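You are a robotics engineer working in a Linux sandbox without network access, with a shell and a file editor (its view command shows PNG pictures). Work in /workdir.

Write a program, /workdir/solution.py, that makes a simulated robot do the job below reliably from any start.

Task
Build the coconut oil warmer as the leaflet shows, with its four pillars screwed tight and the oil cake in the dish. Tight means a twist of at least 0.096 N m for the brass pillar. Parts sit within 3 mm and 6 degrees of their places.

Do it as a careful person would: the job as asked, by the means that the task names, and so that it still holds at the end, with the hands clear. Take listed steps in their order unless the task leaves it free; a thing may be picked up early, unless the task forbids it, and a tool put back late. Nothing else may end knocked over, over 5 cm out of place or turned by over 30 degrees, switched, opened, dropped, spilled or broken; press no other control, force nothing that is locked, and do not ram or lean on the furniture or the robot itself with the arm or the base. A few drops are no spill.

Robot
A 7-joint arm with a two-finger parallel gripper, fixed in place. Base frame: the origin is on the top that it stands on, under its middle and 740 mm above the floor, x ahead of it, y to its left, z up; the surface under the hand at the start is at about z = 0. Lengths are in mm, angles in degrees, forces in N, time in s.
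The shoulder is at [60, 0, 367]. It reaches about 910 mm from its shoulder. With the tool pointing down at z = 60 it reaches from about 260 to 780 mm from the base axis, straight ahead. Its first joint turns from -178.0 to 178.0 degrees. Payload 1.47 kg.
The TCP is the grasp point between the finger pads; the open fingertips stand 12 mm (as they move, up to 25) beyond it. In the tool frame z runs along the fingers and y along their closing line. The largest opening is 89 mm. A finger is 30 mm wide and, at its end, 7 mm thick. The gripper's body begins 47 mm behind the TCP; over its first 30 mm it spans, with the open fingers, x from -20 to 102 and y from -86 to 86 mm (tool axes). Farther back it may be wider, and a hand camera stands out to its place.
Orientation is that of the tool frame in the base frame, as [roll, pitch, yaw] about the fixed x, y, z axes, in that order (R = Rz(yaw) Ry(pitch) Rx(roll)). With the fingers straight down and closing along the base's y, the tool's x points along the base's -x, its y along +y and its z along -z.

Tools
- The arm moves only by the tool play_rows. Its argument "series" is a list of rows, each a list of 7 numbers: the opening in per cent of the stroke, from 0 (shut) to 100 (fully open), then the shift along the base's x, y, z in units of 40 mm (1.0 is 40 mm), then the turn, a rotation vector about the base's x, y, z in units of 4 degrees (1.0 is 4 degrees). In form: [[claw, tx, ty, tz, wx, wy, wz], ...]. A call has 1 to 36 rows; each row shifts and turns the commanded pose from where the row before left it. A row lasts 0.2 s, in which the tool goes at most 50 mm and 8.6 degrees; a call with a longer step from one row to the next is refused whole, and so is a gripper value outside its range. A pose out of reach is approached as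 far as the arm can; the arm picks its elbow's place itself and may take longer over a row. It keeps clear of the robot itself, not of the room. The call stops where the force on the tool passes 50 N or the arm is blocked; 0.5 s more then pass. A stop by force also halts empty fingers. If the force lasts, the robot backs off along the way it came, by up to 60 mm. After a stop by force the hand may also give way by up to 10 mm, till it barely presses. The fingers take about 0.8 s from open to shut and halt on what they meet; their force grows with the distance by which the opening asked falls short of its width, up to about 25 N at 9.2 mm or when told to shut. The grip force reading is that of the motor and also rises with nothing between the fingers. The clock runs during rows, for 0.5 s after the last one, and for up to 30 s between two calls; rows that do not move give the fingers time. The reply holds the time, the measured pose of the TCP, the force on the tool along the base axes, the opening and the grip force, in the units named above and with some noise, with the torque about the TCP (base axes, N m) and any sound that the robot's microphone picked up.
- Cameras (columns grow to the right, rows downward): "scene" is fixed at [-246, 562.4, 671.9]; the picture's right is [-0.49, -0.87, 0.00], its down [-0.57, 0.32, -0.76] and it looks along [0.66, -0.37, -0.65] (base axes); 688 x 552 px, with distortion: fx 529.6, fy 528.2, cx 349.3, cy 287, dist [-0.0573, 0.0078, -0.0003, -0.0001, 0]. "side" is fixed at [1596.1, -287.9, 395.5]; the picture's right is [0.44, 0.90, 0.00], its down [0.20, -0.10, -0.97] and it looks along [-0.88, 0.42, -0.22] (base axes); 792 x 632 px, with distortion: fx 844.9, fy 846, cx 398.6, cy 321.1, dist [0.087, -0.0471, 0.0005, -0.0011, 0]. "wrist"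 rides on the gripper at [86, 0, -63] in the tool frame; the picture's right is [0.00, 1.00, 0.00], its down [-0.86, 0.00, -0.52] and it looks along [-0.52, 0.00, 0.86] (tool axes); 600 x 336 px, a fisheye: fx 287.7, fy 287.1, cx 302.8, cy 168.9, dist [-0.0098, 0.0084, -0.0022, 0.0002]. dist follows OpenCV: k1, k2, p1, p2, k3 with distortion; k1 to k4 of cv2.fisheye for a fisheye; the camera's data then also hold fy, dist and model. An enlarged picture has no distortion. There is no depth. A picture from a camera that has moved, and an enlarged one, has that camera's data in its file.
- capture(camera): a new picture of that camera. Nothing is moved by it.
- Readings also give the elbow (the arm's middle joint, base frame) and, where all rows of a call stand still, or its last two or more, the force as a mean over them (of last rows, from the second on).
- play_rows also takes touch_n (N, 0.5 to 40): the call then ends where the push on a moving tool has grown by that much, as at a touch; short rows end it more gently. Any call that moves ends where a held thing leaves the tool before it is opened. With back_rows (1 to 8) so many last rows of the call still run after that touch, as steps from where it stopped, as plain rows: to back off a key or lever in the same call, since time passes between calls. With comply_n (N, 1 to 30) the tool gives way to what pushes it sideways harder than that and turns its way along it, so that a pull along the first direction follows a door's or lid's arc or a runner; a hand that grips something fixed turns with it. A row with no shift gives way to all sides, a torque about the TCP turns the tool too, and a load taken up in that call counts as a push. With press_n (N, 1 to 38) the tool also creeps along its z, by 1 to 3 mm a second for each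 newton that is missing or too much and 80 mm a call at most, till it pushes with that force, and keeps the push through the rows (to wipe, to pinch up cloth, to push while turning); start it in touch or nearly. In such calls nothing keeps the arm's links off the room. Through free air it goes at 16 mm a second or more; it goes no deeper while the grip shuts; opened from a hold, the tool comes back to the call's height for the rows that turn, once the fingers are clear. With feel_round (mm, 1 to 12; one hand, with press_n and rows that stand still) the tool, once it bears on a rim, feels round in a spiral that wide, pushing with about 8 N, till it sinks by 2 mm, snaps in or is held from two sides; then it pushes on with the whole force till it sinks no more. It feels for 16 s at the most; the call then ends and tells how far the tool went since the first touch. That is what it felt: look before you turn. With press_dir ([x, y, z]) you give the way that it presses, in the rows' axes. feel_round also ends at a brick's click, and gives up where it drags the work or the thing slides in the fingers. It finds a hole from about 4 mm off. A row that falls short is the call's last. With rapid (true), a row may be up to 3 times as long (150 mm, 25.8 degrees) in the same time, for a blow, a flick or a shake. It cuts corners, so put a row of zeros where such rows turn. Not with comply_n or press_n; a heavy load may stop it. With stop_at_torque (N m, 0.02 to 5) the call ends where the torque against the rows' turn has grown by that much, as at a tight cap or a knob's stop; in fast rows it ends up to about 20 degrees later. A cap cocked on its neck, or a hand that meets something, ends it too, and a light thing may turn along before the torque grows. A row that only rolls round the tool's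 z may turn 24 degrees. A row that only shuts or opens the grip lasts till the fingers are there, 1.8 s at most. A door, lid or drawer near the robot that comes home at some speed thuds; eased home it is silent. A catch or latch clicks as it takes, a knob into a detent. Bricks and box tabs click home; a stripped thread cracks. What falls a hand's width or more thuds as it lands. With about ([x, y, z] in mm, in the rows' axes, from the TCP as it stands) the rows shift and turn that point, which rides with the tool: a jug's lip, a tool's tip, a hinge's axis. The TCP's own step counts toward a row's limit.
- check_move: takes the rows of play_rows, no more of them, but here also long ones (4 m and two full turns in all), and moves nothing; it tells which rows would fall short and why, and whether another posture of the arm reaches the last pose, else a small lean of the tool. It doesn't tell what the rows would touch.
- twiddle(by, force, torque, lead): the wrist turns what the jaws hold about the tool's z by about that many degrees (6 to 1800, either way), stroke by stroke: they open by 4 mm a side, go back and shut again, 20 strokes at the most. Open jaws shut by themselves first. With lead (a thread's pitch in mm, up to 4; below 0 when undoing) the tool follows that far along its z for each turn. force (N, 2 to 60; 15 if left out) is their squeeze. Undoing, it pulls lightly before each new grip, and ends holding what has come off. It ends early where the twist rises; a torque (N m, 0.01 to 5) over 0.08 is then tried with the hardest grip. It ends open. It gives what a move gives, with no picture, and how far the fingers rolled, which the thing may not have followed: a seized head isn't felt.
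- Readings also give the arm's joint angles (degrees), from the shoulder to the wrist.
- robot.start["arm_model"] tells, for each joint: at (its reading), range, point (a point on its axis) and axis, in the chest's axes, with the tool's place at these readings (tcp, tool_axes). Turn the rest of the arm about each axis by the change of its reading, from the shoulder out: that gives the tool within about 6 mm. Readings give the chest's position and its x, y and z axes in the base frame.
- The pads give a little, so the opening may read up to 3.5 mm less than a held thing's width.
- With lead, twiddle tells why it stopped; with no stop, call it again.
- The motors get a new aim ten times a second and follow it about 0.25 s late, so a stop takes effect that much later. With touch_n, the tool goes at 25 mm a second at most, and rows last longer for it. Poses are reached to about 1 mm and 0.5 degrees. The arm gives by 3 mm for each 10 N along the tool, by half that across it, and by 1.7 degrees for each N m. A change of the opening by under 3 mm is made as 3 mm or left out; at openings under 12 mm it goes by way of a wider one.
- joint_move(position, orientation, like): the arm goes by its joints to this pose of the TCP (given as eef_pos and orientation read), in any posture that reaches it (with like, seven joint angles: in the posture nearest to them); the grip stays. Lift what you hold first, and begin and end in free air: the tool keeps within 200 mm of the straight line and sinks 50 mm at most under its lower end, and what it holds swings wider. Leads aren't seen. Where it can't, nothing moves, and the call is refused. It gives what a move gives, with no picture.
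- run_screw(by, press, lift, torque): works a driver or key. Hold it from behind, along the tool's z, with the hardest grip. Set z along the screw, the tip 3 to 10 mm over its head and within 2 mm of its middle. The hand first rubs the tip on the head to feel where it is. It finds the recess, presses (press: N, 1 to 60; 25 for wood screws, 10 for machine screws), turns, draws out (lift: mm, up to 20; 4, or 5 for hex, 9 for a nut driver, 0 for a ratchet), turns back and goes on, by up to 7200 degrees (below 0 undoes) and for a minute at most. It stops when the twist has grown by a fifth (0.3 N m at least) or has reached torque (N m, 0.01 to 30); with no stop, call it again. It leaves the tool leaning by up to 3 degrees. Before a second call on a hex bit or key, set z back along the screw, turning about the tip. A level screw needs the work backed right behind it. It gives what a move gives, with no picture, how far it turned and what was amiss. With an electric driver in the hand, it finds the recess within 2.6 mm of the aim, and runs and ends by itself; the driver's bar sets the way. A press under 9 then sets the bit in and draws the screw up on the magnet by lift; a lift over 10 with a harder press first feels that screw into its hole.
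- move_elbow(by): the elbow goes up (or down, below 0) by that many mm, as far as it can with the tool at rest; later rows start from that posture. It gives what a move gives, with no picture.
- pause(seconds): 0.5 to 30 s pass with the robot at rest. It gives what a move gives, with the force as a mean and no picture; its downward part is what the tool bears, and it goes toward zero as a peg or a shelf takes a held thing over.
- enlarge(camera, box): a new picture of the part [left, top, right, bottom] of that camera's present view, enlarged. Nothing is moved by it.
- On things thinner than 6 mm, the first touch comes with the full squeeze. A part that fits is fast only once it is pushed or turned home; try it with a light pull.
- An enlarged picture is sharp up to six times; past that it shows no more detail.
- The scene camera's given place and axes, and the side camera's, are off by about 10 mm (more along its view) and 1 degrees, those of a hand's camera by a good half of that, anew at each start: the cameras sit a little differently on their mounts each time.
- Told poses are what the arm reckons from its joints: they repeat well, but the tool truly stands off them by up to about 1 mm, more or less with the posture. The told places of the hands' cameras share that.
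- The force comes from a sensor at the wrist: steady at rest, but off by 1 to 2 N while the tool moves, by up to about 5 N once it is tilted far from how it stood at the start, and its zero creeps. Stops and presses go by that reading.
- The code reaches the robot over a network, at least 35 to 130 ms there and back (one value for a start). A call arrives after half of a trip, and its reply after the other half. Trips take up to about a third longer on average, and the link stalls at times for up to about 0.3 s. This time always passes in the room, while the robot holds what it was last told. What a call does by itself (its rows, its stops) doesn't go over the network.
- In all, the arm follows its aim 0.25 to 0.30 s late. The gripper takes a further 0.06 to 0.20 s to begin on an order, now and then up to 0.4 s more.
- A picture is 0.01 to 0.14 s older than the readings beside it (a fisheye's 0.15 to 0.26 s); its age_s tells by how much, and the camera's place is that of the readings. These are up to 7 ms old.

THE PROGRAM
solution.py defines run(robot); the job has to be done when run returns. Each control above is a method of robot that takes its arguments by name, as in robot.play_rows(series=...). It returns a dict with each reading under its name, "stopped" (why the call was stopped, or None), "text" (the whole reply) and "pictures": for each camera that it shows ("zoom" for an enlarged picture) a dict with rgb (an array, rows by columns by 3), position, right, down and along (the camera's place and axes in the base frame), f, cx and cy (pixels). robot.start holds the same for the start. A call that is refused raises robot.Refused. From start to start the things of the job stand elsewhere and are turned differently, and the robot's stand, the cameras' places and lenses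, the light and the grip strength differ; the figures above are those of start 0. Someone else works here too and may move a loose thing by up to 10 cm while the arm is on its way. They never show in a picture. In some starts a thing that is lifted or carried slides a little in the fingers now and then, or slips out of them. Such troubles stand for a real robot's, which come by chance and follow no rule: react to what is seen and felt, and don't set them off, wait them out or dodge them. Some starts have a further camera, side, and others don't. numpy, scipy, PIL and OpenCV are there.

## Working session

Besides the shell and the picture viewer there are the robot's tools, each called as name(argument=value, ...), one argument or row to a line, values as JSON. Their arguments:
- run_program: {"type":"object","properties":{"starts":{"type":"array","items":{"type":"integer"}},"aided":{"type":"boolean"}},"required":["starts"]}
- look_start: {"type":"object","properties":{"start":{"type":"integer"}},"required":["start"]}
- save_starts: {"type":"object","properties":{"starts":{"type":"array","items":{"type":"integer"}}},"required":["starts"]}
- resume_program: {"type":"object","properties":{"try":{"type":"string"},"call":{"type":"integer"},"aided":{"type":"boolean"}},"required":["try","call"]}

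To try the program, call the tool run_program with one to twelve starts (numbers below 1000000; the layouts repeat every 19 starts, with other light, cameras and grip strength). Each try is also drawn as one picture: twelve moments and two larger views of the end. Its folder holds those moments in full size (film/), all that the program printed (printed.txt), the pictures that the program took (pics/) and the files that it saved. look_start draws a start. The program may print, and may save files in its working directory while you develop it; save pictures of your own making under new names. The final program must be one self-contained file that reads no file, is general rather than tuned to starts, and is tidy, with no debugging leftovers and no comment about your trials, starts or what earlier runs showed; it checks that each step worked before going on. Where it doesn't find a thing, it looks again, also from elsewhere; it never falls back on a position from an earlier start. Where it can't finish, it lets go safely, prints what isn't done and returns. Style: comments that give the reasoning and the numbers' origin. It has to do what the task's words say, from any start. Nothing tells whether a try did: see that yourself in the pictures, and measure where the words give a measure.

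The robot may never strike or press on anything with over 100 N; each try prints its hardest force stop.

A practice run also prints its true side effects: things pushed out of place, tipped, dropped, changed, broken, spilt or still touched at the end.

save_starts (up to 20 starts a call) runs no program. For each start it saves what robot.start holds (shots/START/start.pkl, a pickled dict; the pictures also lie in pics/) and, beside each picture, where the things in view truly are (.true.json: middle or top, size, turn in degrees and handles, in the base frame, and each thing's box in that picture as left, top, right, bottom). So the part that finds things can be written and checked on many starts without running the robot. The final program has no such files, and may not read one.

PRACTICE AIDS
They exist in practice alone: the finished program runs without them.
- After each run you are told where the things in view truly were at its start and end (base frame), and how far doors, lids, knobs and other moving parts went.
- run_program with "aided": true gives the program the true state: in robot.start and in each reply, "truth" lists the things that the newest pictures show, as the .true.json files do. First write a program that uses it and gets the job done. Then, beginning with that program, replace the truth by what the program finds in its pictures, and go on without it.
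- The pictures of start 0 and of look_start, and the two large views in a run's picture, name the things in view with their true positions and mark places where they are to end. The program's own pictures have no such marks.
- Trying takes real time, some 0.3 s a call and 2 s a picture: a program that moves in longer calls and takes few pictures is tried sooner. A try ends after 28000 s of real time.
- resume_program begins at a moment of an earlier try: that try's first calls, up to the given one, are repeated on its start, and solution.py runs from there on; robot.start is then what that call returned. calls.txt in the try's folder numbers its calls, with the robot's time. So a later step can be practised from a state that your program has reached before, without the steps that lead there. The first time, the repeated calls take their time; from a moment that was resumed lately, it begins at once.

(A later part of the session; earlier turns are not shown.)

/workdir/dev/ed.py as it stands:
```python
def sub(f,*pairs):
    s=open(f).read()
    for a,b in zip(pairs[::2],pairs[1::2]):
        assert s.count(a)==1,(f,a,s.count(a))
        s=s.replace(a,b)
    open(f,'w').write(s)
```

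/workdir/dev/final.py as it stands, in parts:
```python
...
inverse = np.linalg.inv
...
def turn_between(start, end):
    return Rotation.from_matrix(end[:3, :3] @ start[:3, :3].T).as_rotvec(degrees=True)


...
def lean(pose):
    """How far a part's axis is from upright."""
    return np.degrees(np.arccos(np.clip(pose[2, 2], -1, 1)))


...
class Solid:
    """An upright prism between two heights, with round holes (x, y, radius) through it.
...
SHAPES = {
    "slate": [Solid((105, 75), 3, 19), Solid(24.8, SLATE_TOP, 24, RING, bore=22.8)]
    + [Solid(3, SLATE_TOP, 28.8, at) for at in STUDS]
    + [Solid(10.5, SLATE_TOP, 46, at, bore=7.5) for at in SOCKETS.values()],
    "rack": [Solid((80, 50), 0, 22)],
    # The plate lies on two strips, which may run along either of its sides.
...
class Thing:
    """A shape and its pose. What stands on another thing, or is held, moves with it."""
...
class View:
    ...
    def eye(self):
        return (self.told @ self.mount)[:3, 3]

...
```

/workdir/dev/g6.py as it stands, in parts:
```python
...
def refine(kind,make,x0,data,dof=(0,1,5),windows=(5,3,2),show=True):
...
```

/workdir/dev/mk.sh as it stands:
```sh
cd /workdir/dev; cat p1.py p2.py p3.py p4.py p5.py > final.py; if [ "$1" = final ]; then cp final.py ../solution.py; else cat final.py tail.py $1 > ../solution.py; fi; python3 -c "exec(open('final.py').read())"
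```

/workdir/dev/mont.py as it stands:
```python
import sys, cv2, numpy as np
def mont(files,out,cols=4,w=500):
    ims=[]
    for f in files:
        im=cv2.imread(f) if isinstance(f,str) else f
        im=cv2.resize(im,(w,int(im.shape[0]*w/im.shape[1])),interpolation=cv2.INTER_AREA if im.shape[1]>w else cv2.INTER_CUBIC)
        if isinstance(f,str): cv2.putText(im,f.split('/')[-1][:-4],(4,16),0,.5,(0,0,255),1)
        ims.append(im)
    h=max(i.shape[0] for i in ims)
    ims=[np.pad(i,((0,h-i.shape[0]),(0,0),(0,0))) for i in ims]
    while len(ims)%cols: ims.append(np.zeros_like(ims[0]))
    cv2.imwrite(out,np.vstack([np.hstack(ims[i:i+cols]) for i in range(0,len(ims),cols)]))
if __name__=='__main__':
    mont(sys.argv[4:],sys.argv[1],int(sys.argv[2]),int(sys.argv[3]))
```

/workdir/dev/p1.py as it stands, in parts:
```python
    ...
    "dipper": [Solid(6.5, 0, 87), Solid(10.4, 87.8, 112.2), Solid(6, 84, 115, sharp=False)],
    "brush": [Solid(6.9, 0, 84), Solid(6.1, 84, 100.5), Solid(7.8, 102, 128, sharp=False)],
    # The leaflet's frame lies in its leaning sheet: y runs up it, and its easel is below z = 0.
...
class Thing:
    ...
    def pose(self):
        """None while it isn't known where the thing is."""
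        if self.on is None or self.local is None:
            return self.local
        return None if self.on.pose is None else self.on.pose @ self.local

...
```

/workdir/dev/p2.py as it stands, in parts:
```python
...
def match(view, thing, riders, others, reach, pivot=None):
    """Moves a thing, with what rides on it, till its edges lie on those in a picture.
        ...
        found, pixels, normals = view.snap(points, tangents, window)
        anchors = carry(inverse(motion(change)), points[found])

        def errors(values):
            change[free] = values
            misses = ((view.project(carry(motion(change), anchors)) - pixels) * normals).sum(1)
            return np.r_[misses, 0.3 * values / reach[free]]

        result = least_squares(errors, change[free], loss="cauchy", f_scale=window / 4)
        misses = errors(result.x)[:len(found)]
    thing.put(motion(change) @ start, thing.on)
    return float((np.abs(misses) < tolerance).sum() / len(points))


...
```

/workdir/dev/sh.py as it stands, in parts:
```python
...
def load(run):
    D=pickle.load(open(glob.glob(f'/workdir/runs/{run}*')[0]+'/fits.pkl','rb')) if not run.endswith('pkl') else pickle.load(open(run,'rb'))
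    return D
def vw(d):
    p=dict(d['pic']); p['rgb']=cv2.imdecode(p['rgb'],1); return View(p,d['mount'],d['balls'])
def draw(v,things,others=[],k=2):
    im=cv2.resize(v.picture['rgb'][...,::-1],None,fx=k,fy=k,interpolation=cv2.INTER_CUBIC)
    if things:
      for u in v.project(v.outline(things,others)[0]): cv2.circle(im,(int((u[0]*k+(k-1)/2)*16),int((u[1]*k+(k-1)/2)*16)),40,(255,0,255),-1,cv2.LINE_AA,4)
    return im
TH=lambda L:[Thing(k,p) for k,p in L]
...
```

```bash
cd /workdir/runs; ls | tail -30; grep -n "" 019_start23/log.txt | sed -n '/dipper DONE/,$p' | cut -c1-260 | head -70
```

```text
011_start18
011_start3
011_start5
011_start6
012_start6
013_start6
014_start6
015_start0
015_start12
015_start18
015_start3
015_start5
015_start6
016_start18
016_start3
016_start5
016_start6
017_start13
017_start2
017_start3
017_start6
017_start7
017_start9
018_start13
019_start0
019_start12
019_start20
019_start23
019_start27
019_start9
247:1145.8 #614 advance dipper DONE off [ 0.69 -0.21  0.  ] (5s)
248:1145.8 #615 choose_grasp brush [273.  48. 126.  -5.  -0.  -0.] open 32 theta 0 (1s)
249:1151.2    #619 fit rack 0.97 d [-0.17  0.22  0.  ] rot [0.   0.   0.06] at [239.  174.8   0. ]
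250:1151.2    #620 fit brush 0.96 d [0.77 0.83 0.  ] rot [ 0.62 -0.48  0.  ] at [243.2 203.4   5. ]
251:1163.5    #629 fit brush HELD 0.88 d [4.61 0.3  2.72] rot [-0.24  4.34 -0.  ] at [246.4 206.1  32.4]
252:1163.5 #629 pick brush [271.  48. 156.  -5.   1.  -0.] w15.6 g27.6 e28 (20s)
253:1163.5 #630 choose_seating brush [424.   1. 144.  -1.  -4.   0.] fall 0  (0s)
254:1174.5    #637 fit brush HELD 0.96 d [-3.7  -0.54 -6.25] rot [ 0.71 -5.58 -0.  ] at [476.2   8.6 106.9]
255:1174.5    #638 fit slate 0.78 d [-0.38 -0.33  0.  ] rot [ 0.    0.   -0.04] at [431.2  80.9   0. ]
256:1174.5 #639 choose_seating brush [415.   1. 137.  -1.   1.  -0.] fall 0  (1s)
257:1178.6    #643 fit brush HELD 0.97 d [ 0.2   0.07 -0.42] rot [-0.01 -0.09  0.  ] at [478.2   8.7 100.2]
258:1178.6    #644 fit slate 0.79 d [0.23 0.07 0.  ] rot [0.   0.   0.01] at [431.5  81.    0. ]
259:1187.6    #652 play_rows {'touch_n': 4} eef_pos: [473.9, 9.0, 140.8] | wrist_force: [0.6, 0.4, 0.5] | width: 15.6 | stopped in row 19: TOUCH
260:1192.1    #653 play_rows {'press_n': 8, 'feel_round': 3, 'press_dir': [0, 0, -1]} eef_pos: [477.9, 10.2, 138.5] | wrist_force: [0.4, 0.8, 8.2] | width: 15.6 | the tool went since the first touch: [2.8, 0.6, -2.2]
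261:1209.3 #653 lower brush True off [4.56 1.56 1.73] lean 0.3 F [0.4, 0.8, 8.2] (61s)
262:1216.6    #659 fit slate 0.76 d [-0.06 -0.02  0.  ] rot [0.   0.   0.05] at [431.4  81.    0. ]
263:1216.6    #660 fit brush 0.92 d [2.87 1.68 0.  ] rot [ 2.45 -2.02  0.  ] at [483.8   8.6  20. ]
264:1216.6 #661 choose_grasp brush [418.   1. 141.  -0.  -2.   0.] open 32 theta 5 (1s)
265:1220.9    #665 fit brush 0.88 d [0.8  0.65 2.81] rot [-0.32  0.13  0.  ] at [484.7   8.4  22.9]
266:1233.6    #675 fit brush HELD 0.86 d [ 1.28 -0.21  0.33] rot [ 0.42 -0.03 -0.  ] at [483.4   8.3  52. ]
267:1233.6 #675 pick brush [418.   1. 173.  -0.  -2.   0.] w15.6 g28.0 e1 (17s)
268:1233.6 #676 choose_seating brush [421.   1. 142.  -1.  -5.  -0.] fall 0  (1s)
269:1237.1    #680 fit brush HELD 0.96 d [-3.26 -0.1  -1.02] rot [ 0.11 -2.73 -0.  ] at [476.4   8.3 101. ]
270:1237.1    #681 fit slate 0.79 d [-0.18  0.04  0.  ] rot [ 0.    0.   -0.07] at [431.2  81.    0. ]
271:1237.1 #682 choose_seating brush [418.   1. 140.  -1.  -2.  -0.] fall 0  (1s)
272:1241.3    #686 fit brush HELD 0.96 d [ 0.06  0.02 -0.17] rot [ 0.   -0.03 -0.  ] at [478.3   9.1 100.6]
273:1241.3    #687 fit slate 0.80 d [0.24 0.1  0.  ] rot [0.   0.   0.01] at [431.5  81.1   0. ]
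274:1250.1    #695 play_rows {'touch_n': 4} eef_pos: [476.9, 9.1, 144.1] | wrist_force: [0.7, 0.2, 0.5] | width: 15.6 | stopped in row 19: TOUCH
275:1254.6    #696 play_rows {'press_n': 8, 'feel_round': 3, 'press_dir': [0, 0, -1]} eef_pos: [480.9, 9.0, 141.9] | wrist_force: [0.4, 0.9, 6.9] | width: 15.6 | the tool went since the first touch: [2.2, -0.3, -2.2]
276:1271.8 #696 lower brush True off [4.97 0.67 1.7 ] lean 0.5 F [0.4, 0.9, 6.9] (57s)
277:1279.1    #702 fit slate 0.78 d [-0.16 -0.26  0.  ] rot [0.   0.   0.03] at [431.3  80.8   0. ]
278:1279.1    #703 fit brush 0.72 d [2.54 1.79 0.  ] rot [ 2.46 -2.12  0.  ] at [483.5   8.4  20. ]
279:1279.1 #704 choose_grasp brush [418.   1. 141.  -1.  -2.  -0.] open 32 theta 5 (1s)
280:1283.1    #708 fit brush 0.94 d [-1.07 -1.2   4.14] rot [-1.94  1.75 -0.  ] at [481.7   8.4  24. ]
281:1295.3    #716 fit brush HELD 0.88 d [ 3.78 -0.06  1.39] rot [0.32 2.12 0.  ] at [483.8   8.4  52.7]
282:1295.3 #716 pick brush [420.   1. 175.  -1.  -5.   0.] w15.6 g28.2 e1 (17s)
283:1295.3 #717 choose_seating brush [422.   1. 142.  -1.  -7.  -0.] fall 0  (0s)
284:1298.8    #721 fit brush HELD 0.96 d [-3.65 -0.2  -0.95] rot [ 0.18 -3.04 -0.  ] at [475.1   8.5 101.2]
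285:1298.8    #722 fit slate 0.78 d [-0.08  0.15  0.  ] rot [ 0.    0.   -0.03] at [431.2  81.    0. ]
286:1298.8 #723 choose_seating brush [419.   1. 141.  -1.  -4.  -0.] fall 0  (1s)
287:1303.0    #727 fit brush HELD 0.93 d [ 0.08  0.01 -0.19] rot [-0.   -0.03 -0.  ] at [478.8   8.4 100. ]
288:1303.0    #728 fit slate 0.78 d [-0.13  0.09  0.  ] rot [ 0.    0.   -0.01] at [431.1  81.1   0. ]
289:1309.2    #733 play_rows {'touch_n': 4} eef_pos: [477.4, 8.6, 144.7] | wrist_force: [0.8, 0.5, 0.5] | width: 15.6 | stopped in row 20: TOUCH
290:1313.8    #734 play_rows {'press_n': 8, 'feel_round': 3, 'press_dir': [0, 0, -1]} eef_pos: [481.7, 9.0, 142.4] | wrist_force: [0.3, 1.1, 8.0] | width: 15.6 | the tool went since the first touch: [2.6, 0.0, -1.9]
291:1331.0 #734 lower brush True off [4.56 0.7  1.67] lean 0.3 F [0.3, 1.1, 8.0] (60s)
292:1338.1    #740 fit slate 0.75 d [ 0.34 -0.23  0.  ] rot [0.   0.   0.04] at [431.4  80.8   0. ]
293:1338.1    #741 fit brush 0.93 d [2.94 1.81 0.  ] rot [ 2.38 -2.04 -0.  ] at [483.9   8.2  20. ]
294:1338.1 #742 choose_grasp brush [419.   1. 141.  -0.  -2.  -0.] open 32 theta 5 (1s)
295:1342.3    #746 fit brush 0.84 d [0.75 0.41 2.8 ] rot [-0.31  0.2  -0.  ] at [484.6   7.9  22.8]
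296:1356.1    #757 fit brush HELD 0.90 d [-1.88  0.3  -1.29] rot [ 0.19 -2.82 -0.  ] at [480.5   7.7  53.7]
297:1356.1 #757 pick brush [418.   1. 174.   0.  -2.  -0.] w15.6 g27.8 e1 (25s)
298:1356.1 #758 choose_seating brush [417.   1. 140.  -0.  -2.  -0.] fall 0  (1s)
299:1359.5    #762 fit brush HELD 0.94 d [-0.15  0.05  0.09] rot [-0.03 -0.05 -0.  ] at [479.1   8.2  99.7]
300:1359.5    #763 fit slate 0.79 d [-0.04  0.    0.  ] rot [ 0.    0.   -0.02] at [431.4  80.9   0. ]
301:1366.0    #768 play_rows {'touch_n': 4} eef_pos: [476.2, 8.9, 144.4] | wrist_force: [0.7, 0.2, 0.4] | width: 15.6 | stopped in row 21: TOUCH
302:1370.8    #769 play_rows {'press_n': 8, 'feel_round': 3, 'press_dir': [0, 0, -1]} eef_pos: [479.3, 8.9, 142.7] | wrist_force: [0.9, 1.3, 7.3] | width: 15.6 | the tool went since the first touch: [2.5, 0.1, -1.9]
303:1388.0 #769 lower brush True off [4.14 1.1  2.13] lean 0.5 F [0.9, 1.3, 7.3] (60s)
304:1395.3    #775 fit slate 0.75 d [0.05 0.21 0.  ] rot [0.   0.   0.03] at [431.4  81.1   0. ]
305:1395.3    #776 fit brush 0.93 d [3.   1.69 0.  ] rot [ 2.4  -2.16 -0.  ] at [483.9   8.6  20. ]
306:1395.3 #777 choose_grasp brush [418.   1. 141.  -1.  -2.  -0.] open 32 theta 5 (1s)
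307:1399.3    #781 fit brush 0.84 d [0.79 0.51 2.58] rot [-0.27  0.25 -0.  ] at [484.6   8.3  22.6]
308:1410.6    #789 fit brush HELD 0.89 d [ 0.5  -0.23  0.19] rot [ 0.37 -0.37 -0.  ] at [483.2   7.9  51.7]
309:1410.6 #789 pick brush [418.   1. 173.  -0.  -2.  -0.] w15.6 g28.0 e0 (18s)
310:1410.6 #790 choose_seating brush [420.   1. 142.  -1.  -5.  -0.] fall 0  (0s)
311:1414.0    #794 fit brush HELD 0.96 d [-3.21 -0.19 -1.06] rot [ 0.18 -2.68  0.  ] at [475.9   8.8 101.2]
312:1414.0    #795 fit slate 0.79 d [-0.12 -0.13  0.  ] rot [ 0.    0.   -0.04] at [431.3  80.9   0. ]
313:1421.2    #800 play_rows {'touch_n': 4} eef_pos: [475.8, 9.0, 143.9] | wrist_force: [0.7, 0.4, 0.7] | width: 15.6 | stopped in row 20: TOUCH
314:1425.9    #801 play_rows {'press_n': 8, 'feel_round': 3, 'press_dir': [0, 0, -1]} eef_pos: [479.3, 8.9, 142.0] | wrist_force: [0.6, 1.4, 6.8] | width: 15.6 | the tool went since the first touch: [1.7, 0.0, -1.9]
315:1443.1 #801 lower brush True off [4.33 0.32 1.82] lean 0.4 F [0.6, 1.4, 6.8] (55s)
316:1450.4    #807 fit slate 0.77 d [ 0.03 -0.08  0.  ] rot [0.   0.   0.02] at [431.3  80.8   0. ]
```

```bash
cd /workdir/dev; python3 sh.py 019_start23 3 620 620 629 637 643 660 665
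```

```text
(no output)
```

View /workdir/v/a.png

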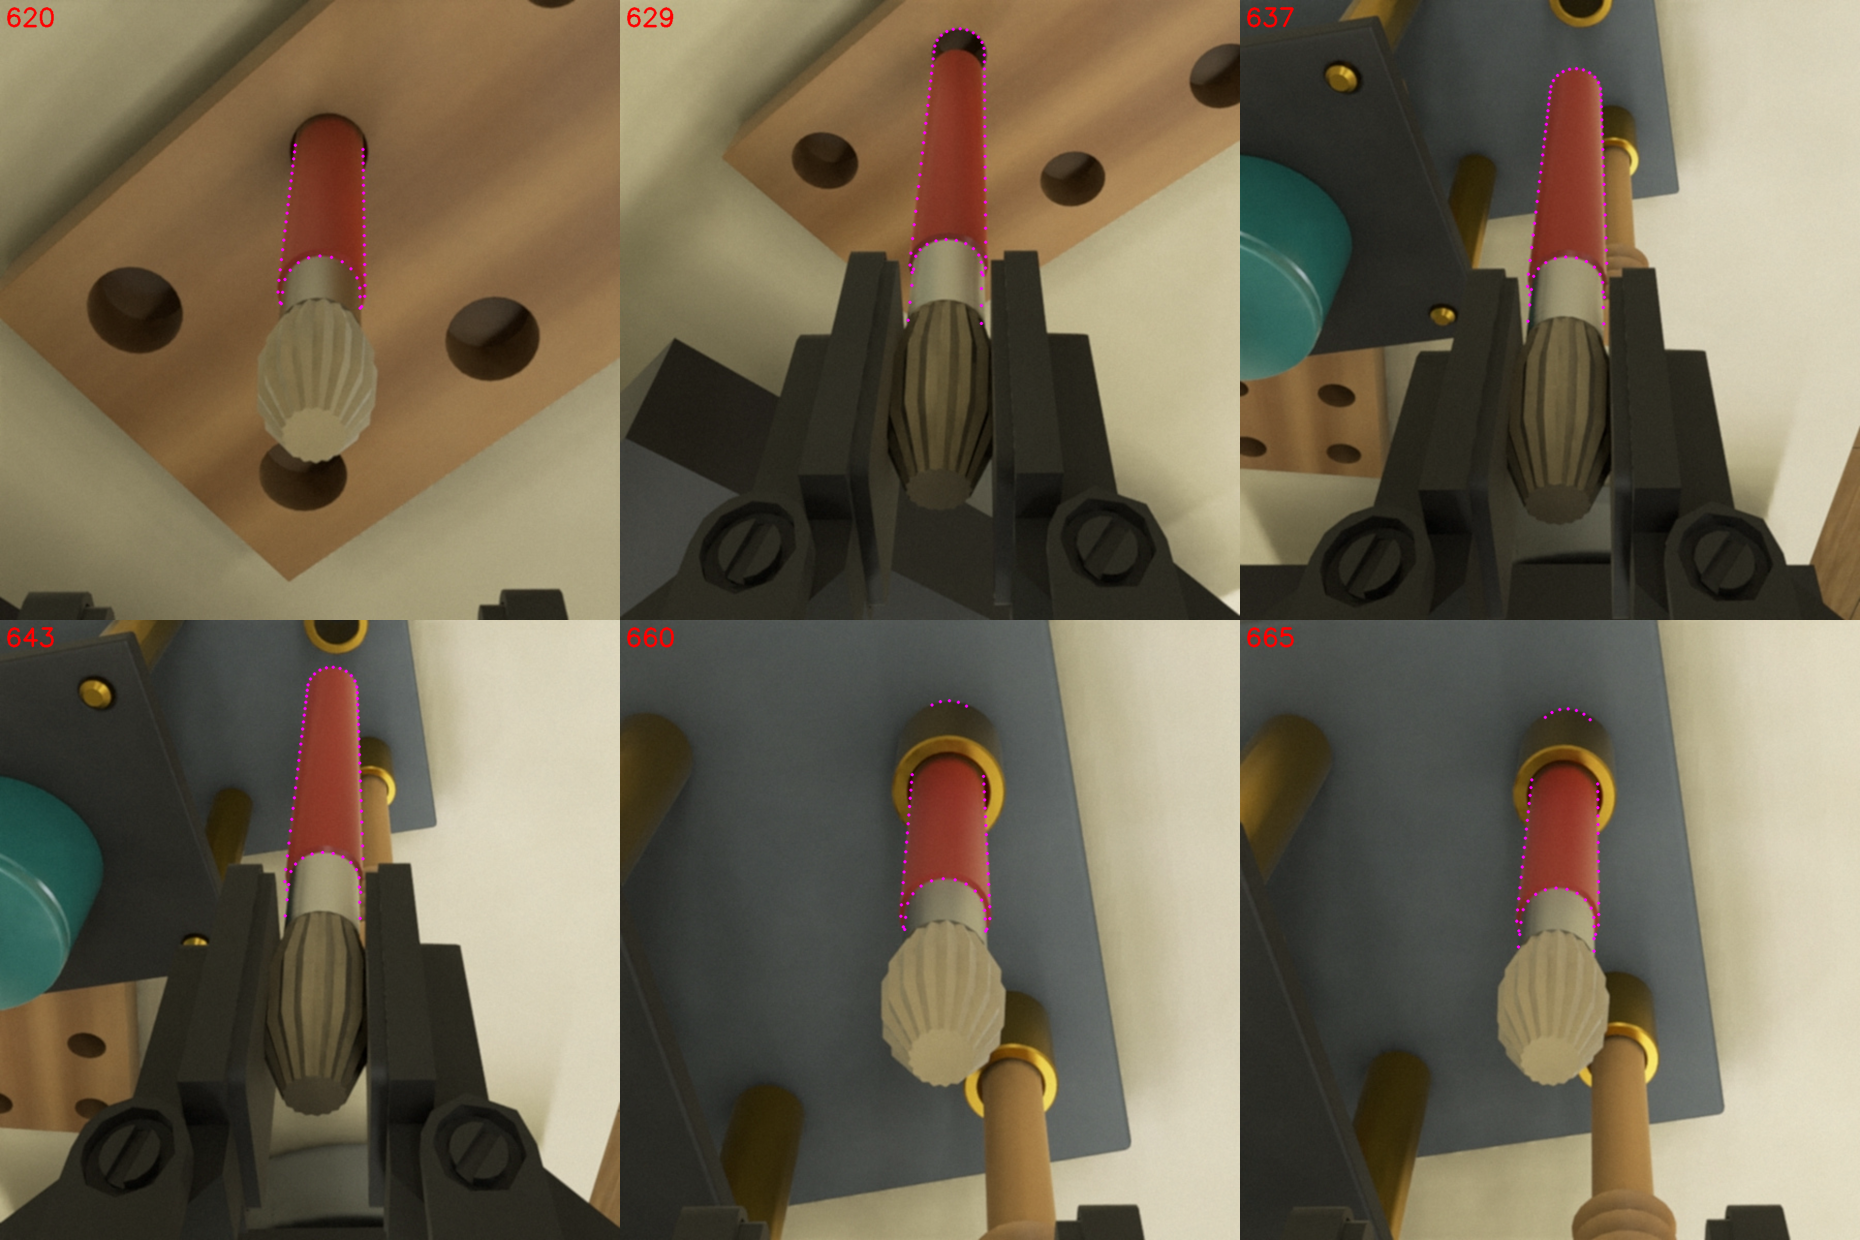

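```bash
cd /workdir/dev; cat g6.py; cat > t9.py <<'E'
from sh import *
import collections
R=collections.defaultdict(list)
for f in sorted(glob.glob('/workdir/runs/01[79]_start*/fits.pkl')):
    for d in pickle.load(open(f,'rb')):
        for t in d['fits']:
            if t['s']<.65: continue
            P=t['p0'] if t['pivot'] is None else t['pivot']
            m=inverse(P)@t['p1']@inverse(t['p0'])@P
            c=np.r_[m[:3,3],turn_between(np.eye(4),m)]; r=np.array(t['reach'],float)
            R[tuple(t['reach']),t['kind'] if t['held'] or r[3]>2 else ''].append(np.abs(c)/np.where(r>0,r,1e9))
for k,v in sorted(R.items()): v=np.array(v); print(k,len(v),np.percentile(v,90,0),v.max(0))
E
python3 t9.py
```

```text
# refine a kind's sizes from stored close-ups: g6.py kind runs...
from sh import *
def gather(kind,runs,held=False,smin=.55):
    out=[]
    for r in runs:
        for d in load(r):
            if np.allclose(d['mount'],np.eye(4)): continue
            fs=[f for f in d['fits'] if f['kind']==kind and f['s']>smin and (held is None or f['held']==held)]
            if fs: out.append((r,d,max(fs,key=lambda f:f['s'])))
    return out
def refine(kind,make,x0,data,dof=(0,1,5),windows=(5,3,2),show=True):
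    x=np.array(x0,float); n=len(x); V=[vw(d) for r,d,f in data]; P=[f['p1'] for r,d,f in data]
    def contour(x,v,pose):
        S=make(*x); return np.vstack([p for s in S if s.sharp for p,t in s.contour(carry(inverse(pose),v.eye))]),np.vstack([t for s in S if s.sharp for p,t in s.contour(carry(inverse(pose),v.eye))])
    for w in windows:
        A=[];b=[];sup=[]
        for k,(v,(r,d,f)) in enumerate(zip(V,data)):
            SHAPES[kind]=make(*x); T=Thing(kind,P[k]); p,t=contour(x,v,P[k]); pw=carry(P[k],p); tw=t@P[k][:3,:3].T
            keep=v.inside(v.project(pw)); keep[keep]=~v.hidden(pw[keep],[T]+TH([o for o in f['others'] if o[0]!='hand'])); idx=np.flatnonzero(keep)
            sc=v.scale(T.middle()); fo,px,nr=v.snap(pw[idx],tw[idx],max(w,w*sc/3)); 
            e=lambda q:((v.project(q[idx[fo]])-px)*nr).sum(1)/sc
            e0=e(pw); J=np.zeros((len(e0),n+len(dof)*len(V)))
            for i in range(n):
                for h in (1e-3,-1e-3):
                    y=x.copy(); y[i]+=h; q=contour(y,v,P[k])[0]
                    if len(q)==len(p): J[:,i]=(e(carry(P[k],q))-e0)/h; break
            for j,a in enumerate(dof):
                c=np.zeros(6); c[a]=1e-3; J[:,n+len(dof)*k+j]=(e(carry(P[k]@nudge(c),p))-e0)/1e-3
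            wt=1/np.sqrt(1+(e0/.3)**2); A.append(J*wt[:,None]); b.append(-e0*wt); sup.append((np.abs(e0)*sc<max(1.3,.45*sc)).sum()/len(idx))
        A=np.vstack(A+[.3*np.eye(A[0].shape[1])]); b=np.r_[np.concatenate(b),np.zeros(A.shape[1])]; s=np.linalg.lstsq(A,b,rcond=None)[0]; x+=s[:n]
        for k in range(len(V)):
            c=np.zeros(6); c[list(dof)]=s[n+len(dof)*k:n+len(dof)*(k+1)]; P[k]=P[k]@nudge(c)
        if show: print(x,'sd',(np.sqrt(np.diag(inverse(A.T@A)))[:n]*.3),'sup',np.round(sup,2))
    return x,P
if __name__=='__main__':
    R=['015_start%d'%i for i in (0,3,5,6,12,18)]
    data=gather('plate',R); print([(r[9:],d['id']) for r,d,f in data])
    mk=lambda a,lo,hi,r,rc,c:[Solid((a,a),lo,hi,holes=[(0,0,r)]+[(x*c/46,y*c/46,rc) for x,y in CORNERS])]
    refine('plate',mk,[59,.5,7.5,23,5,46],data,windows=(5,4,3,2,2))
((1.5, 1.5, 0, 0, 0, 0), '') 37 [0.09 0.09 0.   0.   0.   0.  ] [0.15 0.21 0.   0.   0.   0.  ]
((1.5, 1.5, 0, 0, 0, 5), '') 11 [0.12 0.15 0.   0.   0.   0.02] [0.35 0.21 0.   0.   0.   0.03]
((1.5, 1.5, 0, 4, 4, 0), 'brush') 30 [2.52 1.25 0.   0.61 0.9  0.  ] [2.82 2.75 0.   0.88 0.99 0.  ]
((1.5, 1.5, 0, 4, 4, 0), 'dipper') 11 [0.53 0.19 0.   0.1  0.18 0.  ] [0.57 1.05 0.   0.15 0.26 0.  ]
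((1.5, 1.5, 0, 4, 4, 0), 'pillar') 48 [0.2  0.2  0.   0.05 0.05 0.  ] [0.27 0.27 0.   0.07 0.07 0.  ]
((1.5, 1.5, 0, 13, 13, 0), 'brush') 11 [2.74 0.8  0.   0.09 0.25 0.  ] [2.85 1.13 0.   0.1  0.28 0.  ]
((1.5, 1.5, 0, 13, 13, 0), 'dipper') 11 [0.67 0.44 0.   0.03 0.04 0.  ] [0.86 0.63 0.   0.04 0.07 0.  ]
((1.5, 1.5, 0, 13, 13, 0), 'pillar') 45 [0.45 0.48 0.   0.03 0.04 0.  ] [1.32 0.71 0.   0.06 0.12 0.  ]
((2.5, 2.5, 0, 0, 0, 0), '') 77 [0.24 0.23 0.   0.   0.   0.  ] [0.52 0.36 0.   0.   0.   0.  ]
((2.5, 2.5, 0, 0, 0, 5), '') 5 [0.31 0.08 0.   0.   0.   0.04] [0.46 0.1  0.   0.   0.   0.05]
((3, 3, 0, 0, 0, 0), '') 35 [0.19 0.17 0.   0.   0.   0.  ] [0.38 0.29 0.   0.   0.   0.  ]
((3, 3, 0, 0, 0, 5), '') 6 [0.1  0.05 0.   0.   0.   0.07] [0.1  0.07 0.   0.   0.   0.1 ]
((3, 3, 14, 2, 2, 1), '') 131 [0.38 0.36 0.28 0.27 0.2  0.19] [1.69 1.83 1.07 0.56 0.47 3.36]
((4, 1, 4, 1.5, 4, 0), 'brush') 75 [0.57 0.44 0.48 0.33 0.78 0.  ] [1.67 0.78 1.56 0.68 1.64 0.  ]
((4, 1, 4, 1.5, 4, 0), 'cake') 22 [0.33 0.32 0.19 0.64 0.34 0.  ] [0.43 0.52 0.22 1.78 0.6  0.  ]
((4, 1, 4, 1.5, 4, 0), 'chimney') 22 [0.14 0.34 0.07 0.08 0.09 0.  ] [0.16 0.56 0.1  0.25 0.16 0.  ]
((4, 1, 4, 1.5, 4, 0), 'cup') 22 [0.16 0.37 0.17 0.14 0.07 0.  ] [0.25 0.73 0.37 1.46 0.11 0.  ]
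((4, 1, 4, 1.5, 4, 0), 'dipper') 22 [0.14 0.32 0.09 0.23 0.21 0.  ] [0.23 0.44 0.12 0.29 0.24 0.  ]
((4, 1, 4, 1.5, 4, 0), 'dish') 22 [0.14 0.32 0.22 0.44 0.21 0.  ] [0.42 0.79 0.67 0.74 0.99 0.  ]
((4, 1, 4, 1.5, 4, 0), 'lid') 22 [0.24 0.34 0.3  0.97 0.61 0.  ] [0.26 0.44 0.46 1.22 0.73 0.  ]
((4, 1, 4, 1.5, 4, 0), 'pillar') 88 [0.13 0.34 0.13 0.33 0.2  0.  ] [0.35 0.46 0.48 0.49 0.63 0.  ]
((4, 1, 4, 1.5, 4, 0), 'tealight') 26 [0.23 0.31 0.17 0.38 1.13 0.  ] [0.39 0.57 0.28 0.58 1.2  0.  ]
((4, 1, 4, 1.5, 4, 2), 'plate') 22 [0.13 0.39 0.15 0.14 0.04 0.22] [0.17 0.56 0.21 0.22 0.06 0.75]
((4, 4, 4, 10, 10, 0), 'cup') 2 [ 4.72 11.73  1.12  0.65  0.61  0.  ] [ 4.91 12.3   1.15  0.7   0.61  0.  ]
((4, 4, 4, 10, 10, 0), 'dish') 7 [1.37 0.96 1.96 1.07 1.42 0.  ] [1.4  1.28 2.03 1.15 1.6  0.  ]
((6, 6, 0, 0, 0, 0), '') 6 [0.58 0.71 0.   0.   0.   0.  ] [0.61 0.74 0.   0.   0.   0.  ]
((6, 6, 6, 8, 8, 0), 'brush') 21 [0.19 0.17 0.65 0.24 0.22 0.  ] [0.21 0.21 0.68 0.3  0.3  0.  ]
((7, 7, 0, 0, 0, 0), '') 7 [0.18 0.19 0.   0.   0.   0.  ] [0.21 0.24 0.   0.   0.   0.  ]
((12, 1, 12, 1.5, 20, 0), 'chimney') 1 [0.01 0.   0.   0.05 0.01 0.  ] [0.01 0.   0.   0.05 0.01 0.  ]
((12, 1, 12, 1.5, 20, 0), 'dish') 1 [0.08 0.4  0.06 0.27 0.02 0.  ] [0.08 0.4  0.06 0.27 0.02 0.  ]
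((12, 1, 12, 1.5, 20, 0), 'lid') 7 [0.07 0.42 0.06 0.84 0.1  0.  ] [0.08 0.5  0.09 1.18 0.13 0.  ]
((12, 1, 12, 1.5, 20, 0), 'pillar') 2 [0.21 0.26 1.55 0.44 0.03 0.  ] [0.23 0.28 1.58 0.46 0.03 0.  ]
((12, 1, 12, 1.5, 20, 0), 'tealight') 2 [0.07 0.51 0.04 0.22 0.22 0.  ] [0.07 0.53 0.04 0.23 0.25 0.  ]
((12.0, 12.0, 0, 0, 0, 0), '') 84 [0.08 0.08 0.   0.   0.   0.  ] [0.14 0.11 0.   0.   0.   0.  ]
((12.0, 12.0, 0, 0, 0, 5), '') 536 [0.03 0.03 0.   0.   0.   0.02] [0.19 0.14 0.   0.   0.   0.26]
((16, 16, 0, 0, 0, 0), '') 88 [0.17 0.22 0.   0.   0.   0.  ] [0.34 0.32 0.   0.   0.   0.  ]
((16, 16, 0, 0, 0, 7), '') 32 [0.23 0.15 0.   0.   0.   0.43] [0.34 0.32 0.   0.   0.   0.59]
((24, 24, 0, 0, 0, 4), '') 88 [0.07 0.07 0.   0.   0.   0.03] [0.72 0.63 0.   0.   0.   0.08]
((30, 30, 0, 0, 0, 5), '') 57 [0.86 0.5  0.   0.   0.   1.85] [1.1  1.26 0.   0.   0.   2.98]
```

```bash
cd /workdir/dev; cat > g11.py <<'E'
from g6 import *
R=[r.split('/')[-1] for r in sorted(glob.glob('/workdir/runs/01[79]_start*'))]
data=[]
for r in R:
    D=load(r)
    for d in D:
        for f in d['fits']:
            if f['kind']=='brush' and f['reach'][3]==13:
                g=dict(f); g['p1']=f['p0']; data.append((r,d,g)); print(r,d['id'],f['p0'][:3,3],lean(f['p0']))
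mk=lambda r,h,rf,hf,rt,ht:[Solid(r,0,h),Solid(rf,h,hf),Solid(7.8,102,118,sharp=False),Solid(rt,ht-.5,ht)]
x,P=refine('brush',mk,[6.9,84,6.1,100.5,3.8,128],data,dof=(0,1),windows=(6,4,3,2))
print([ (p[:2,3]-f['p0'][:2,3]) for p,(r,d,f) in zip(P,data)])
SHAPES['brush']=mk(*x)
mont([draw(vw(d),[Thing('brush',p)],TH(f['others'])) for p,(r,d,f) in list(zip(P,data))[:6]],'/workdir/v/a.png',3,620)
E
python3 g11.py
```

```text
017_start13 536 [652.34 291.2    5.  ] 0.0
017_start2 536 [664.64 210.65   5.  ] 0.0
017_start3 543 [594.38 265.22   5.  ] 0.0
017_start6 558 [370.53 125.91   5.  ] 0.0
017_start7 536 [231.72 205.12   5.  ] 0.0
019_start0 584 [178.87 340.66   5.  ] 0.0
019_start12 564 [752.63 198.56   5.  ] 0.0
019_start20 628 [586.46  90.57   5.  ] 0.0
019_start23 620 [242.3  202.64   5.  ] 0.0
019_start27 578 [ 512.51 -514.98    5.  ] 0.0
019_start9 553 [485.58  43.72   5.  ] 0.0
[  6.88  84.74   6.27 100.5    3.94 128.2 ] sd [0.03 0.52 0.06 1.   0.04 0.38] sup [0.63 0.74 0.76 0.63 0.85 0.79 0.71 0.79 0.81 0.74 0.82]
[  6.88  84.89   6.28 100.5    3.98 128.28] sd [0.03 0.51 0.04 1.   0.03 0.38] sup [0.69 0.91 0.94 0.79 0.9  0.81 0.93 0.88 0.84 0.9  0.88]
[  6.88  84.87   6.25 100.5    3.98 128.33] sd [0.03 0.5  0.04 1.   0.03 0.38] sup [0.88 0.94 0.94 0.81 0.9  0.84 0.96 0.9  0.9  0.9  0.87]
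[  6.88  84.82   6.22 100.5    3.97 128.37] sd [0.03 0.5  0.04 1.   0.03 0.38] sup [0.93 0.96 0.94 0.84 0.9  0.85 0.96 0.91 0.91 0.9  0.91]
[array([-0.6 , -0.33]), array([-0.34,  0.01]), array([-0.12, -0.2 ]), array([-0.35, -0.29]), array([0.17, 0.03]), array([0.08, 0.03]), array([-0.13, -0.3 ]), array([ 0.24, -0.09]), array([0.21, 0.09]), array([-0.29,  0.13]), array([-0.06, -0.2 ])]
```

View /workdir/v/a.png

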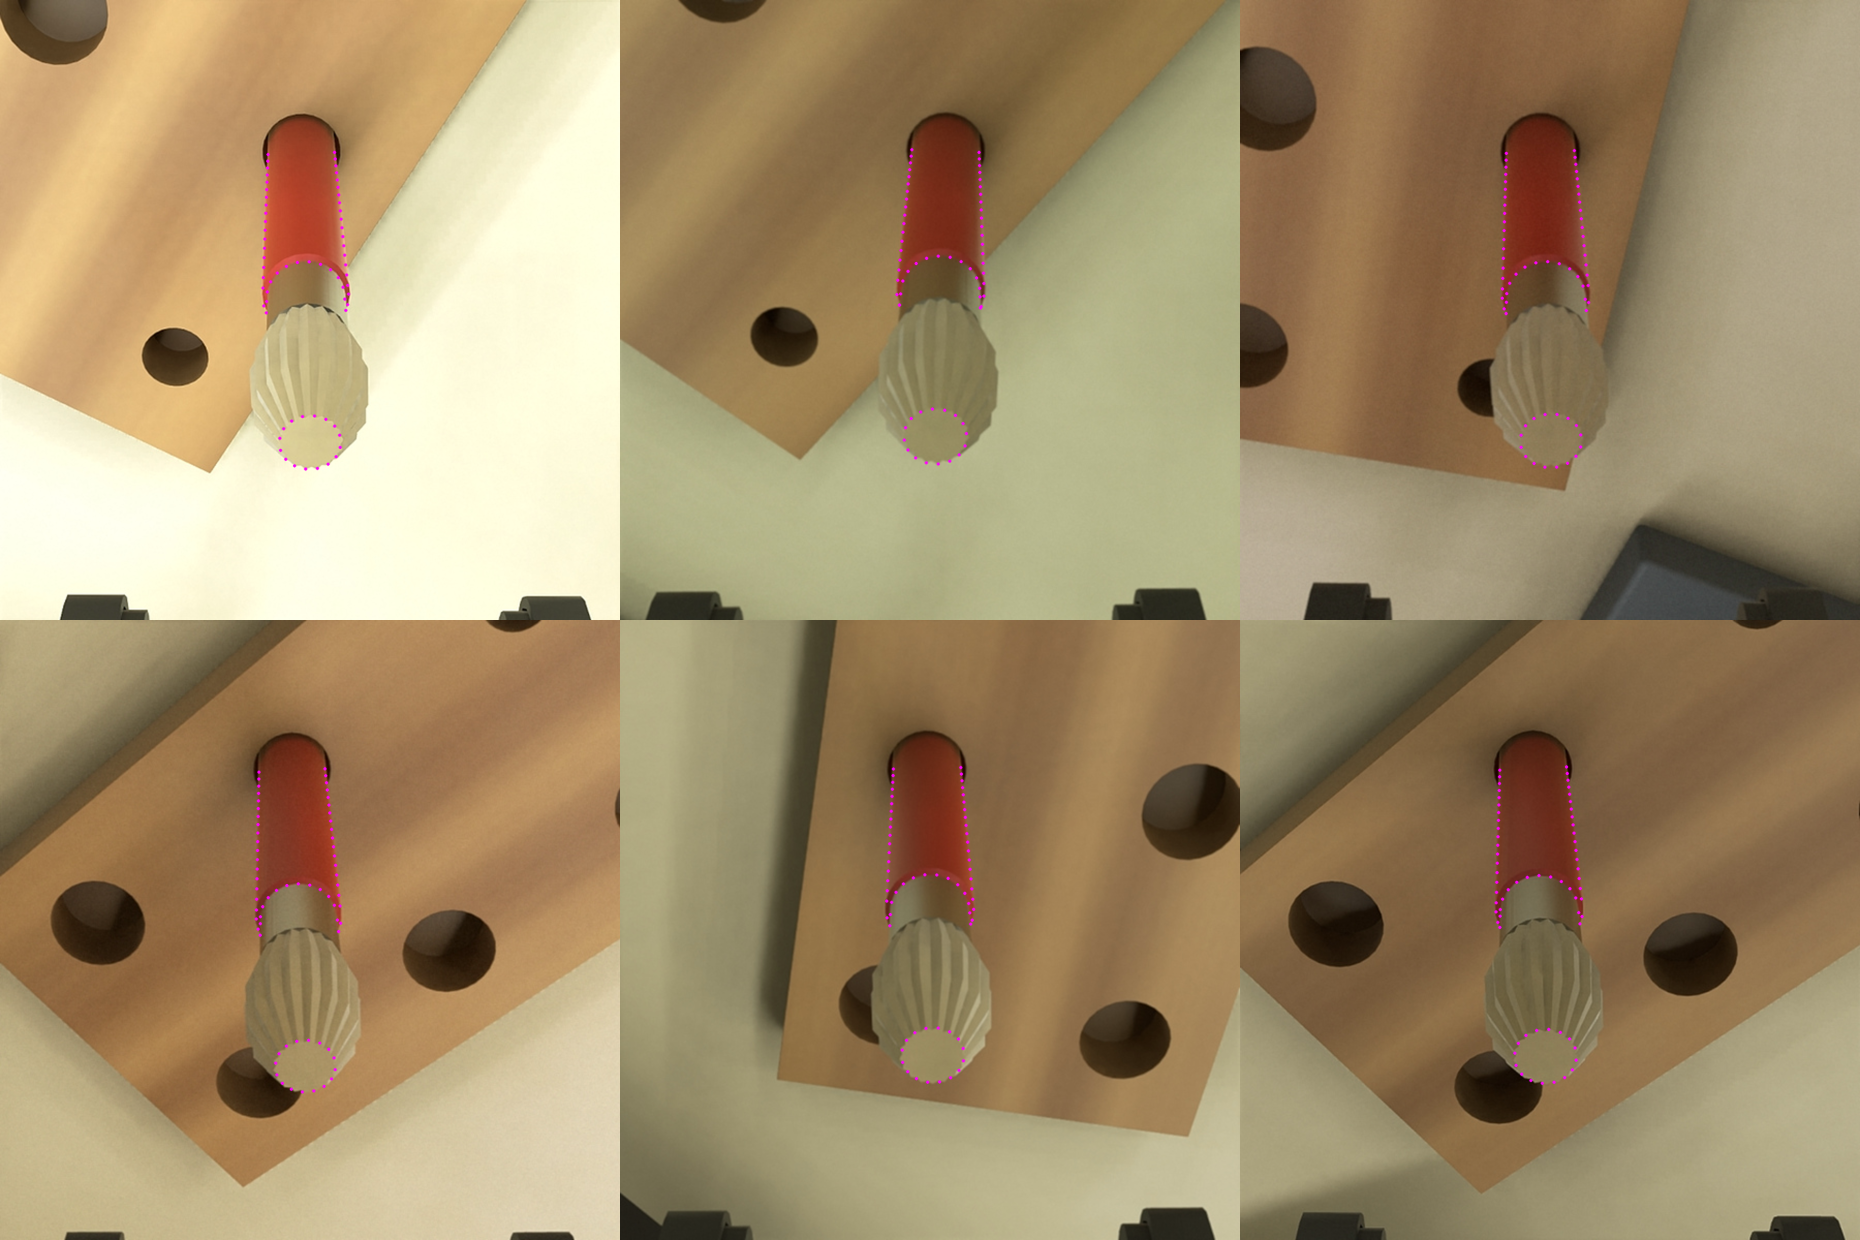

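```bash
cd /workdir/dev; cat > e.py <<'E'
from ed import sub
sub('p1.py','''    "brush": [Solid(6.9, 0, 84), Solid(6.1, 84, 100.5), Solid(7.8, 102, 128, sharp=False)],''',
'''    "brush": [Solid(6.9, 0, 84.5), Solid(6.2, 84.5, 100.5), Solid(7.8, 102, 118, sharp=False),
              Solid(4, 127.5, 128)],''')
sub('p2.py','''        result = least_squares(errors, change[free], loss="cauchy", f_scale=window / 4)
''','''        result = least_squares(errors, change[free], bounds=(-2 * reach[free], 2 * reach[free]),
                               loss="cauchy", f_scale=window / 4)
''')
E
python3 e.py; sh mk.sh; cat > t10.py <<'E'
from sh import *
for r in [r.split('/')[-1] for r in sorted(glob.glob('/workdir/runs/01[79]_start*'))]:
    n=0
    for d in load(r):
        for f in d['fits'][:1]:
            if f['kind']=='brush' and n<5:
                n+=1
                T=Thing('brush',f['p0']); s=match(vw(d),T,[],TH([o for o in f['others'] if o[0]!='hand']),f['reach'],f['pivot'])
                L=inverse(d['hand'])@T.pose
                if f['held']: print(r,d['id'],'HELD %.2f'%s,L[:3,3],L[:3,2]*57.3,' was',(inverse(d['hand'])@f['p1'])[:3,3])
                else: print(r,d['id'],'%.2f'%s,T.pose[:3,3]-f['p0'][:3,3],'lean %.1f'%lean(T.pose),' was',f['p1'][:3,3]-f['p0'][:3,3])
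E
python3 t10.py
```

```text
017_start13 536 0.90 [3.11 1.74 0.  ] lean 2.1  was [-1.33 -0.57 -0.  ]
017_start13 544 HELD 0.89 [  1.05  -0.37 120.21] [ -0.96   0.39 -57.29]  was [  1.44  -0.36 119.23]
017_start13 550 HELD 0.89 [  1.09  -0.25 120.15] [ -0.94   0.34 -57.29]  was [  1.57  -0.29 118.93]
017_start13 563 0.93 [ 0.21 -1.14  0.  ] lean 0.0  was [ 0.76 -0.11  0.  ]
017_start2 536 0.94 [-0.2   0.12  0.  ] lean 0.2  was [-1.79 -0.32  0.  ]
017_start2 545 HELD 0.88 [  1.52   0.81 120.79] [ -0.96  -0.48 -57.29]  was [  1.71   0.81 120.29]
017_start2 552 HELD 0.89 [  1.51   0.94 120.75] [ -0.93  -0.56 -57.29]  was [  1.96   0.88 119.57]
017_start2 564 0.87 [0.44 0.26 0.  ] lean 0.0  was [0.35 0.16 0.  ]
017_start3 543 0.94 [ 0.01 -0.11  0.  ] lean 0.2  was [-3.59 -2.2   0.  ]
017_start3 554 HELD 0.87 [  3.11   0.01 121.22] [ -2.95  -0.08 -57.22]  was [  2.85   0.02 121.8 ]
017_start3 561 HELD 0.90 [  3.02   0.13 121.01] [ -2.77  -0.16 -57.23]  was [  3.34   0.11 120.18]
017_start3 576 0.91 [ 0.17 -0.13  0.  ] lean 0.0  was [-0.01 -0.19  0.  ]
017_start6 558 0.84 [-0.42 -0.39  0.  ] lean 0.1  was [1.56 0.53 0.  ]
017_start6 569 HELD 0.91 [ -1.9   -0.78 120.61] [  1.05   0.33 -57.29]  was [  5.48  -0.97 122.86]
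017_start6 575 HELD 0.89 [ -1.95  -0.78 120.44] [  1.17   0.33 -57.29]  was [ -1.51  -0.8  119.44]
017_start6 581 HELD 0.90 [ -1.97  -0.74 120.47] [  1.16   0.3  -57.29]  was [ -1.49  -0.77 119.38]
017_start6 596 0.94 [-0.45 -0.13  0.  ] lean 0.0  was [-0.66 -0.09  0.  ]
017_start7 536 0.85 [-0.1  -0.55  0.  ] lean 0.3  was [-0.78 -1.42  0.  ]
017_start7 547 HELD 0.88 [  1.81  -0.03 120.77] [ -0.88   0.16 -57.29]  was [  1.69  -0.   121.05]
017_start7 552 HELD 0.91 [  1.74  -0.08 120.65] [ -0.75   0.21 -57.29]  was [  2.18  -0.07 119.51]
017_start7 567 0.82 [ 0.34 -0.06  0.  ] lean 0.0  was [0.91 0.87 0.  ]
019_start0 584 0.87 [0.03 0.19 0.  ] lean 0.2  was [ 0.67  2.03 -0.  ]
019_start0 592 HELD 0.91 [ -1.41   0.06 120.61] [  1.28   0.2  -57.29]  was [ -0.99   0.05 119.59]
019_start0 599 HELD 0.90 [ -1.5    0.05 120.56] [  1.38   0.19 -57.28]  was [ -1.03   0.04 119.46]
019_start0 613 0.86 [-1.58 -0.92  0.  ] lean 0.1  was [ 0.7  -0.06  0.  ]
019_start0 631 0.84 [-2.32 -0.78  0.  ] lean 0.0  was [4.54 2.02 0.  ]
019_start12 564 0.93 [ 0.32 -0.04  0.  ] lean 0.4  was [ 1.81  0.21 -0.  ]
019_start12 573 HELD 0.92 [-12.45  -0.17 120.19] [  5.34   0.22 -57.05]  was [-12.75  -0.18 120.77]
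019_start12 580 HELD 0.92 [-12.4   -0.02 119.96] [  5.47   0.15 -57.04]  was [-12.01   0.01 119.11]
019_start12 595 0.91 [-1.36 -0.56  0.  ] lean 0.4  was [1.76 0.25 0.  ]
019_start12 615 0.85 [-2.91 -0.87  0.  ] lean 0.4  was [ 2.16  0.38 -0.  ]
019_start20 628 0.91 [-0.03  0.06  0.  ] lean 0.2  was [-4.22 -0.92 -0.  ]
019_start20 637 HELD 0.89 [  3.39   1.47 121.68] [ -3.67  -0.64 -57.18]  was [  3.3    1.45 121.87]
019_start20 645 HELD 0.87 [  3.17   1.49 121.64] [ -3.54  -0.64 -57.19]  was [  2.92   1.49 122.27]
019_start20 659 0.93 [-1.26 -0.15  0.  ] lean 0.2  was [0.55 1.94 0.  ]
019_start20 681 0.93 [-1.94 -2.4   0.  ] lean 0.1  was [ 0.31 -0.2   0.  ]
019_start23 620 0.91 [0.01 0.04 0.  ] lean 0.1  was [0.86 0.73 0.  ]
019_start23 629 HELD 0.85 [  5.11   0.1  123.89] [ -4.1   -0.04 -57.15]  was [  5.26   0.25 123.54]
019_start23 637 HELD 0.87 [  0.29  -0.33 120.42] [  0.87   0.42 -57.29]  was [  1.55  -0.29 117.28]
019_start23 643 HELD 0.90 [  0.29  -0.27 120.48] [  0.86   0.42 -57.29]  was [  1.75  -0.22 116.86]
019_start23 660 0.83 [-1.33 -1.01  0.  ] lean 0.1  was [ 3.14 -1.08  0.  ]
019_start27 578 0.91 [ 0.02 -0.23 -0.  ] lean 0.4  was [ 0.35 -0.63 -0.  ]
019_start27 586 HELD 0.90 [ -0.94  -0.15 120.63] [  0.67  -0.01 -57.3 ]  was [ -0.69  -0.14 120.03]
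019_start27 593 HELD 0.88 [ -0.92  -0.12 120.55] [  0.73  -0.03 -57.3 ]  was [ -0.38  -0.08 119.19]
019_start27 608 0.87 [-0.68  0.7   0.  ] lean 0.4  was [ 0.09 -0.65  0.  ]
019_start27 626 0.91 [-0.87  1.54  0.  ] lean 0.2  was [ 2.07 -2.47 -0.  ]
019_start9 553 0.86 [ 0.05 -0.01  0.  ] lean 0.2  was [-1.98 -0.32 -0.  ]
019_start9 564 HELD 0.90 [  2.     0.99 121.45] [ -1.72  -0.53 -57.27]  was [  2.14   0.99 121.08]
019_start9 571 HELD 0.90 [  2.     1.04 121.3 ] [ -1.61  -0.53 -57.27]  was [  2.51   1.01 120.06]
019_start9 586 0.94 [-0.92 -0.17  0.  ] lean 0.5  was [2.49 3.06 0.  ]
019_start9 591 0.91 [-3.65 -2.99  2.13] lean 0.2  was [0.08 0.5  1.81]
```

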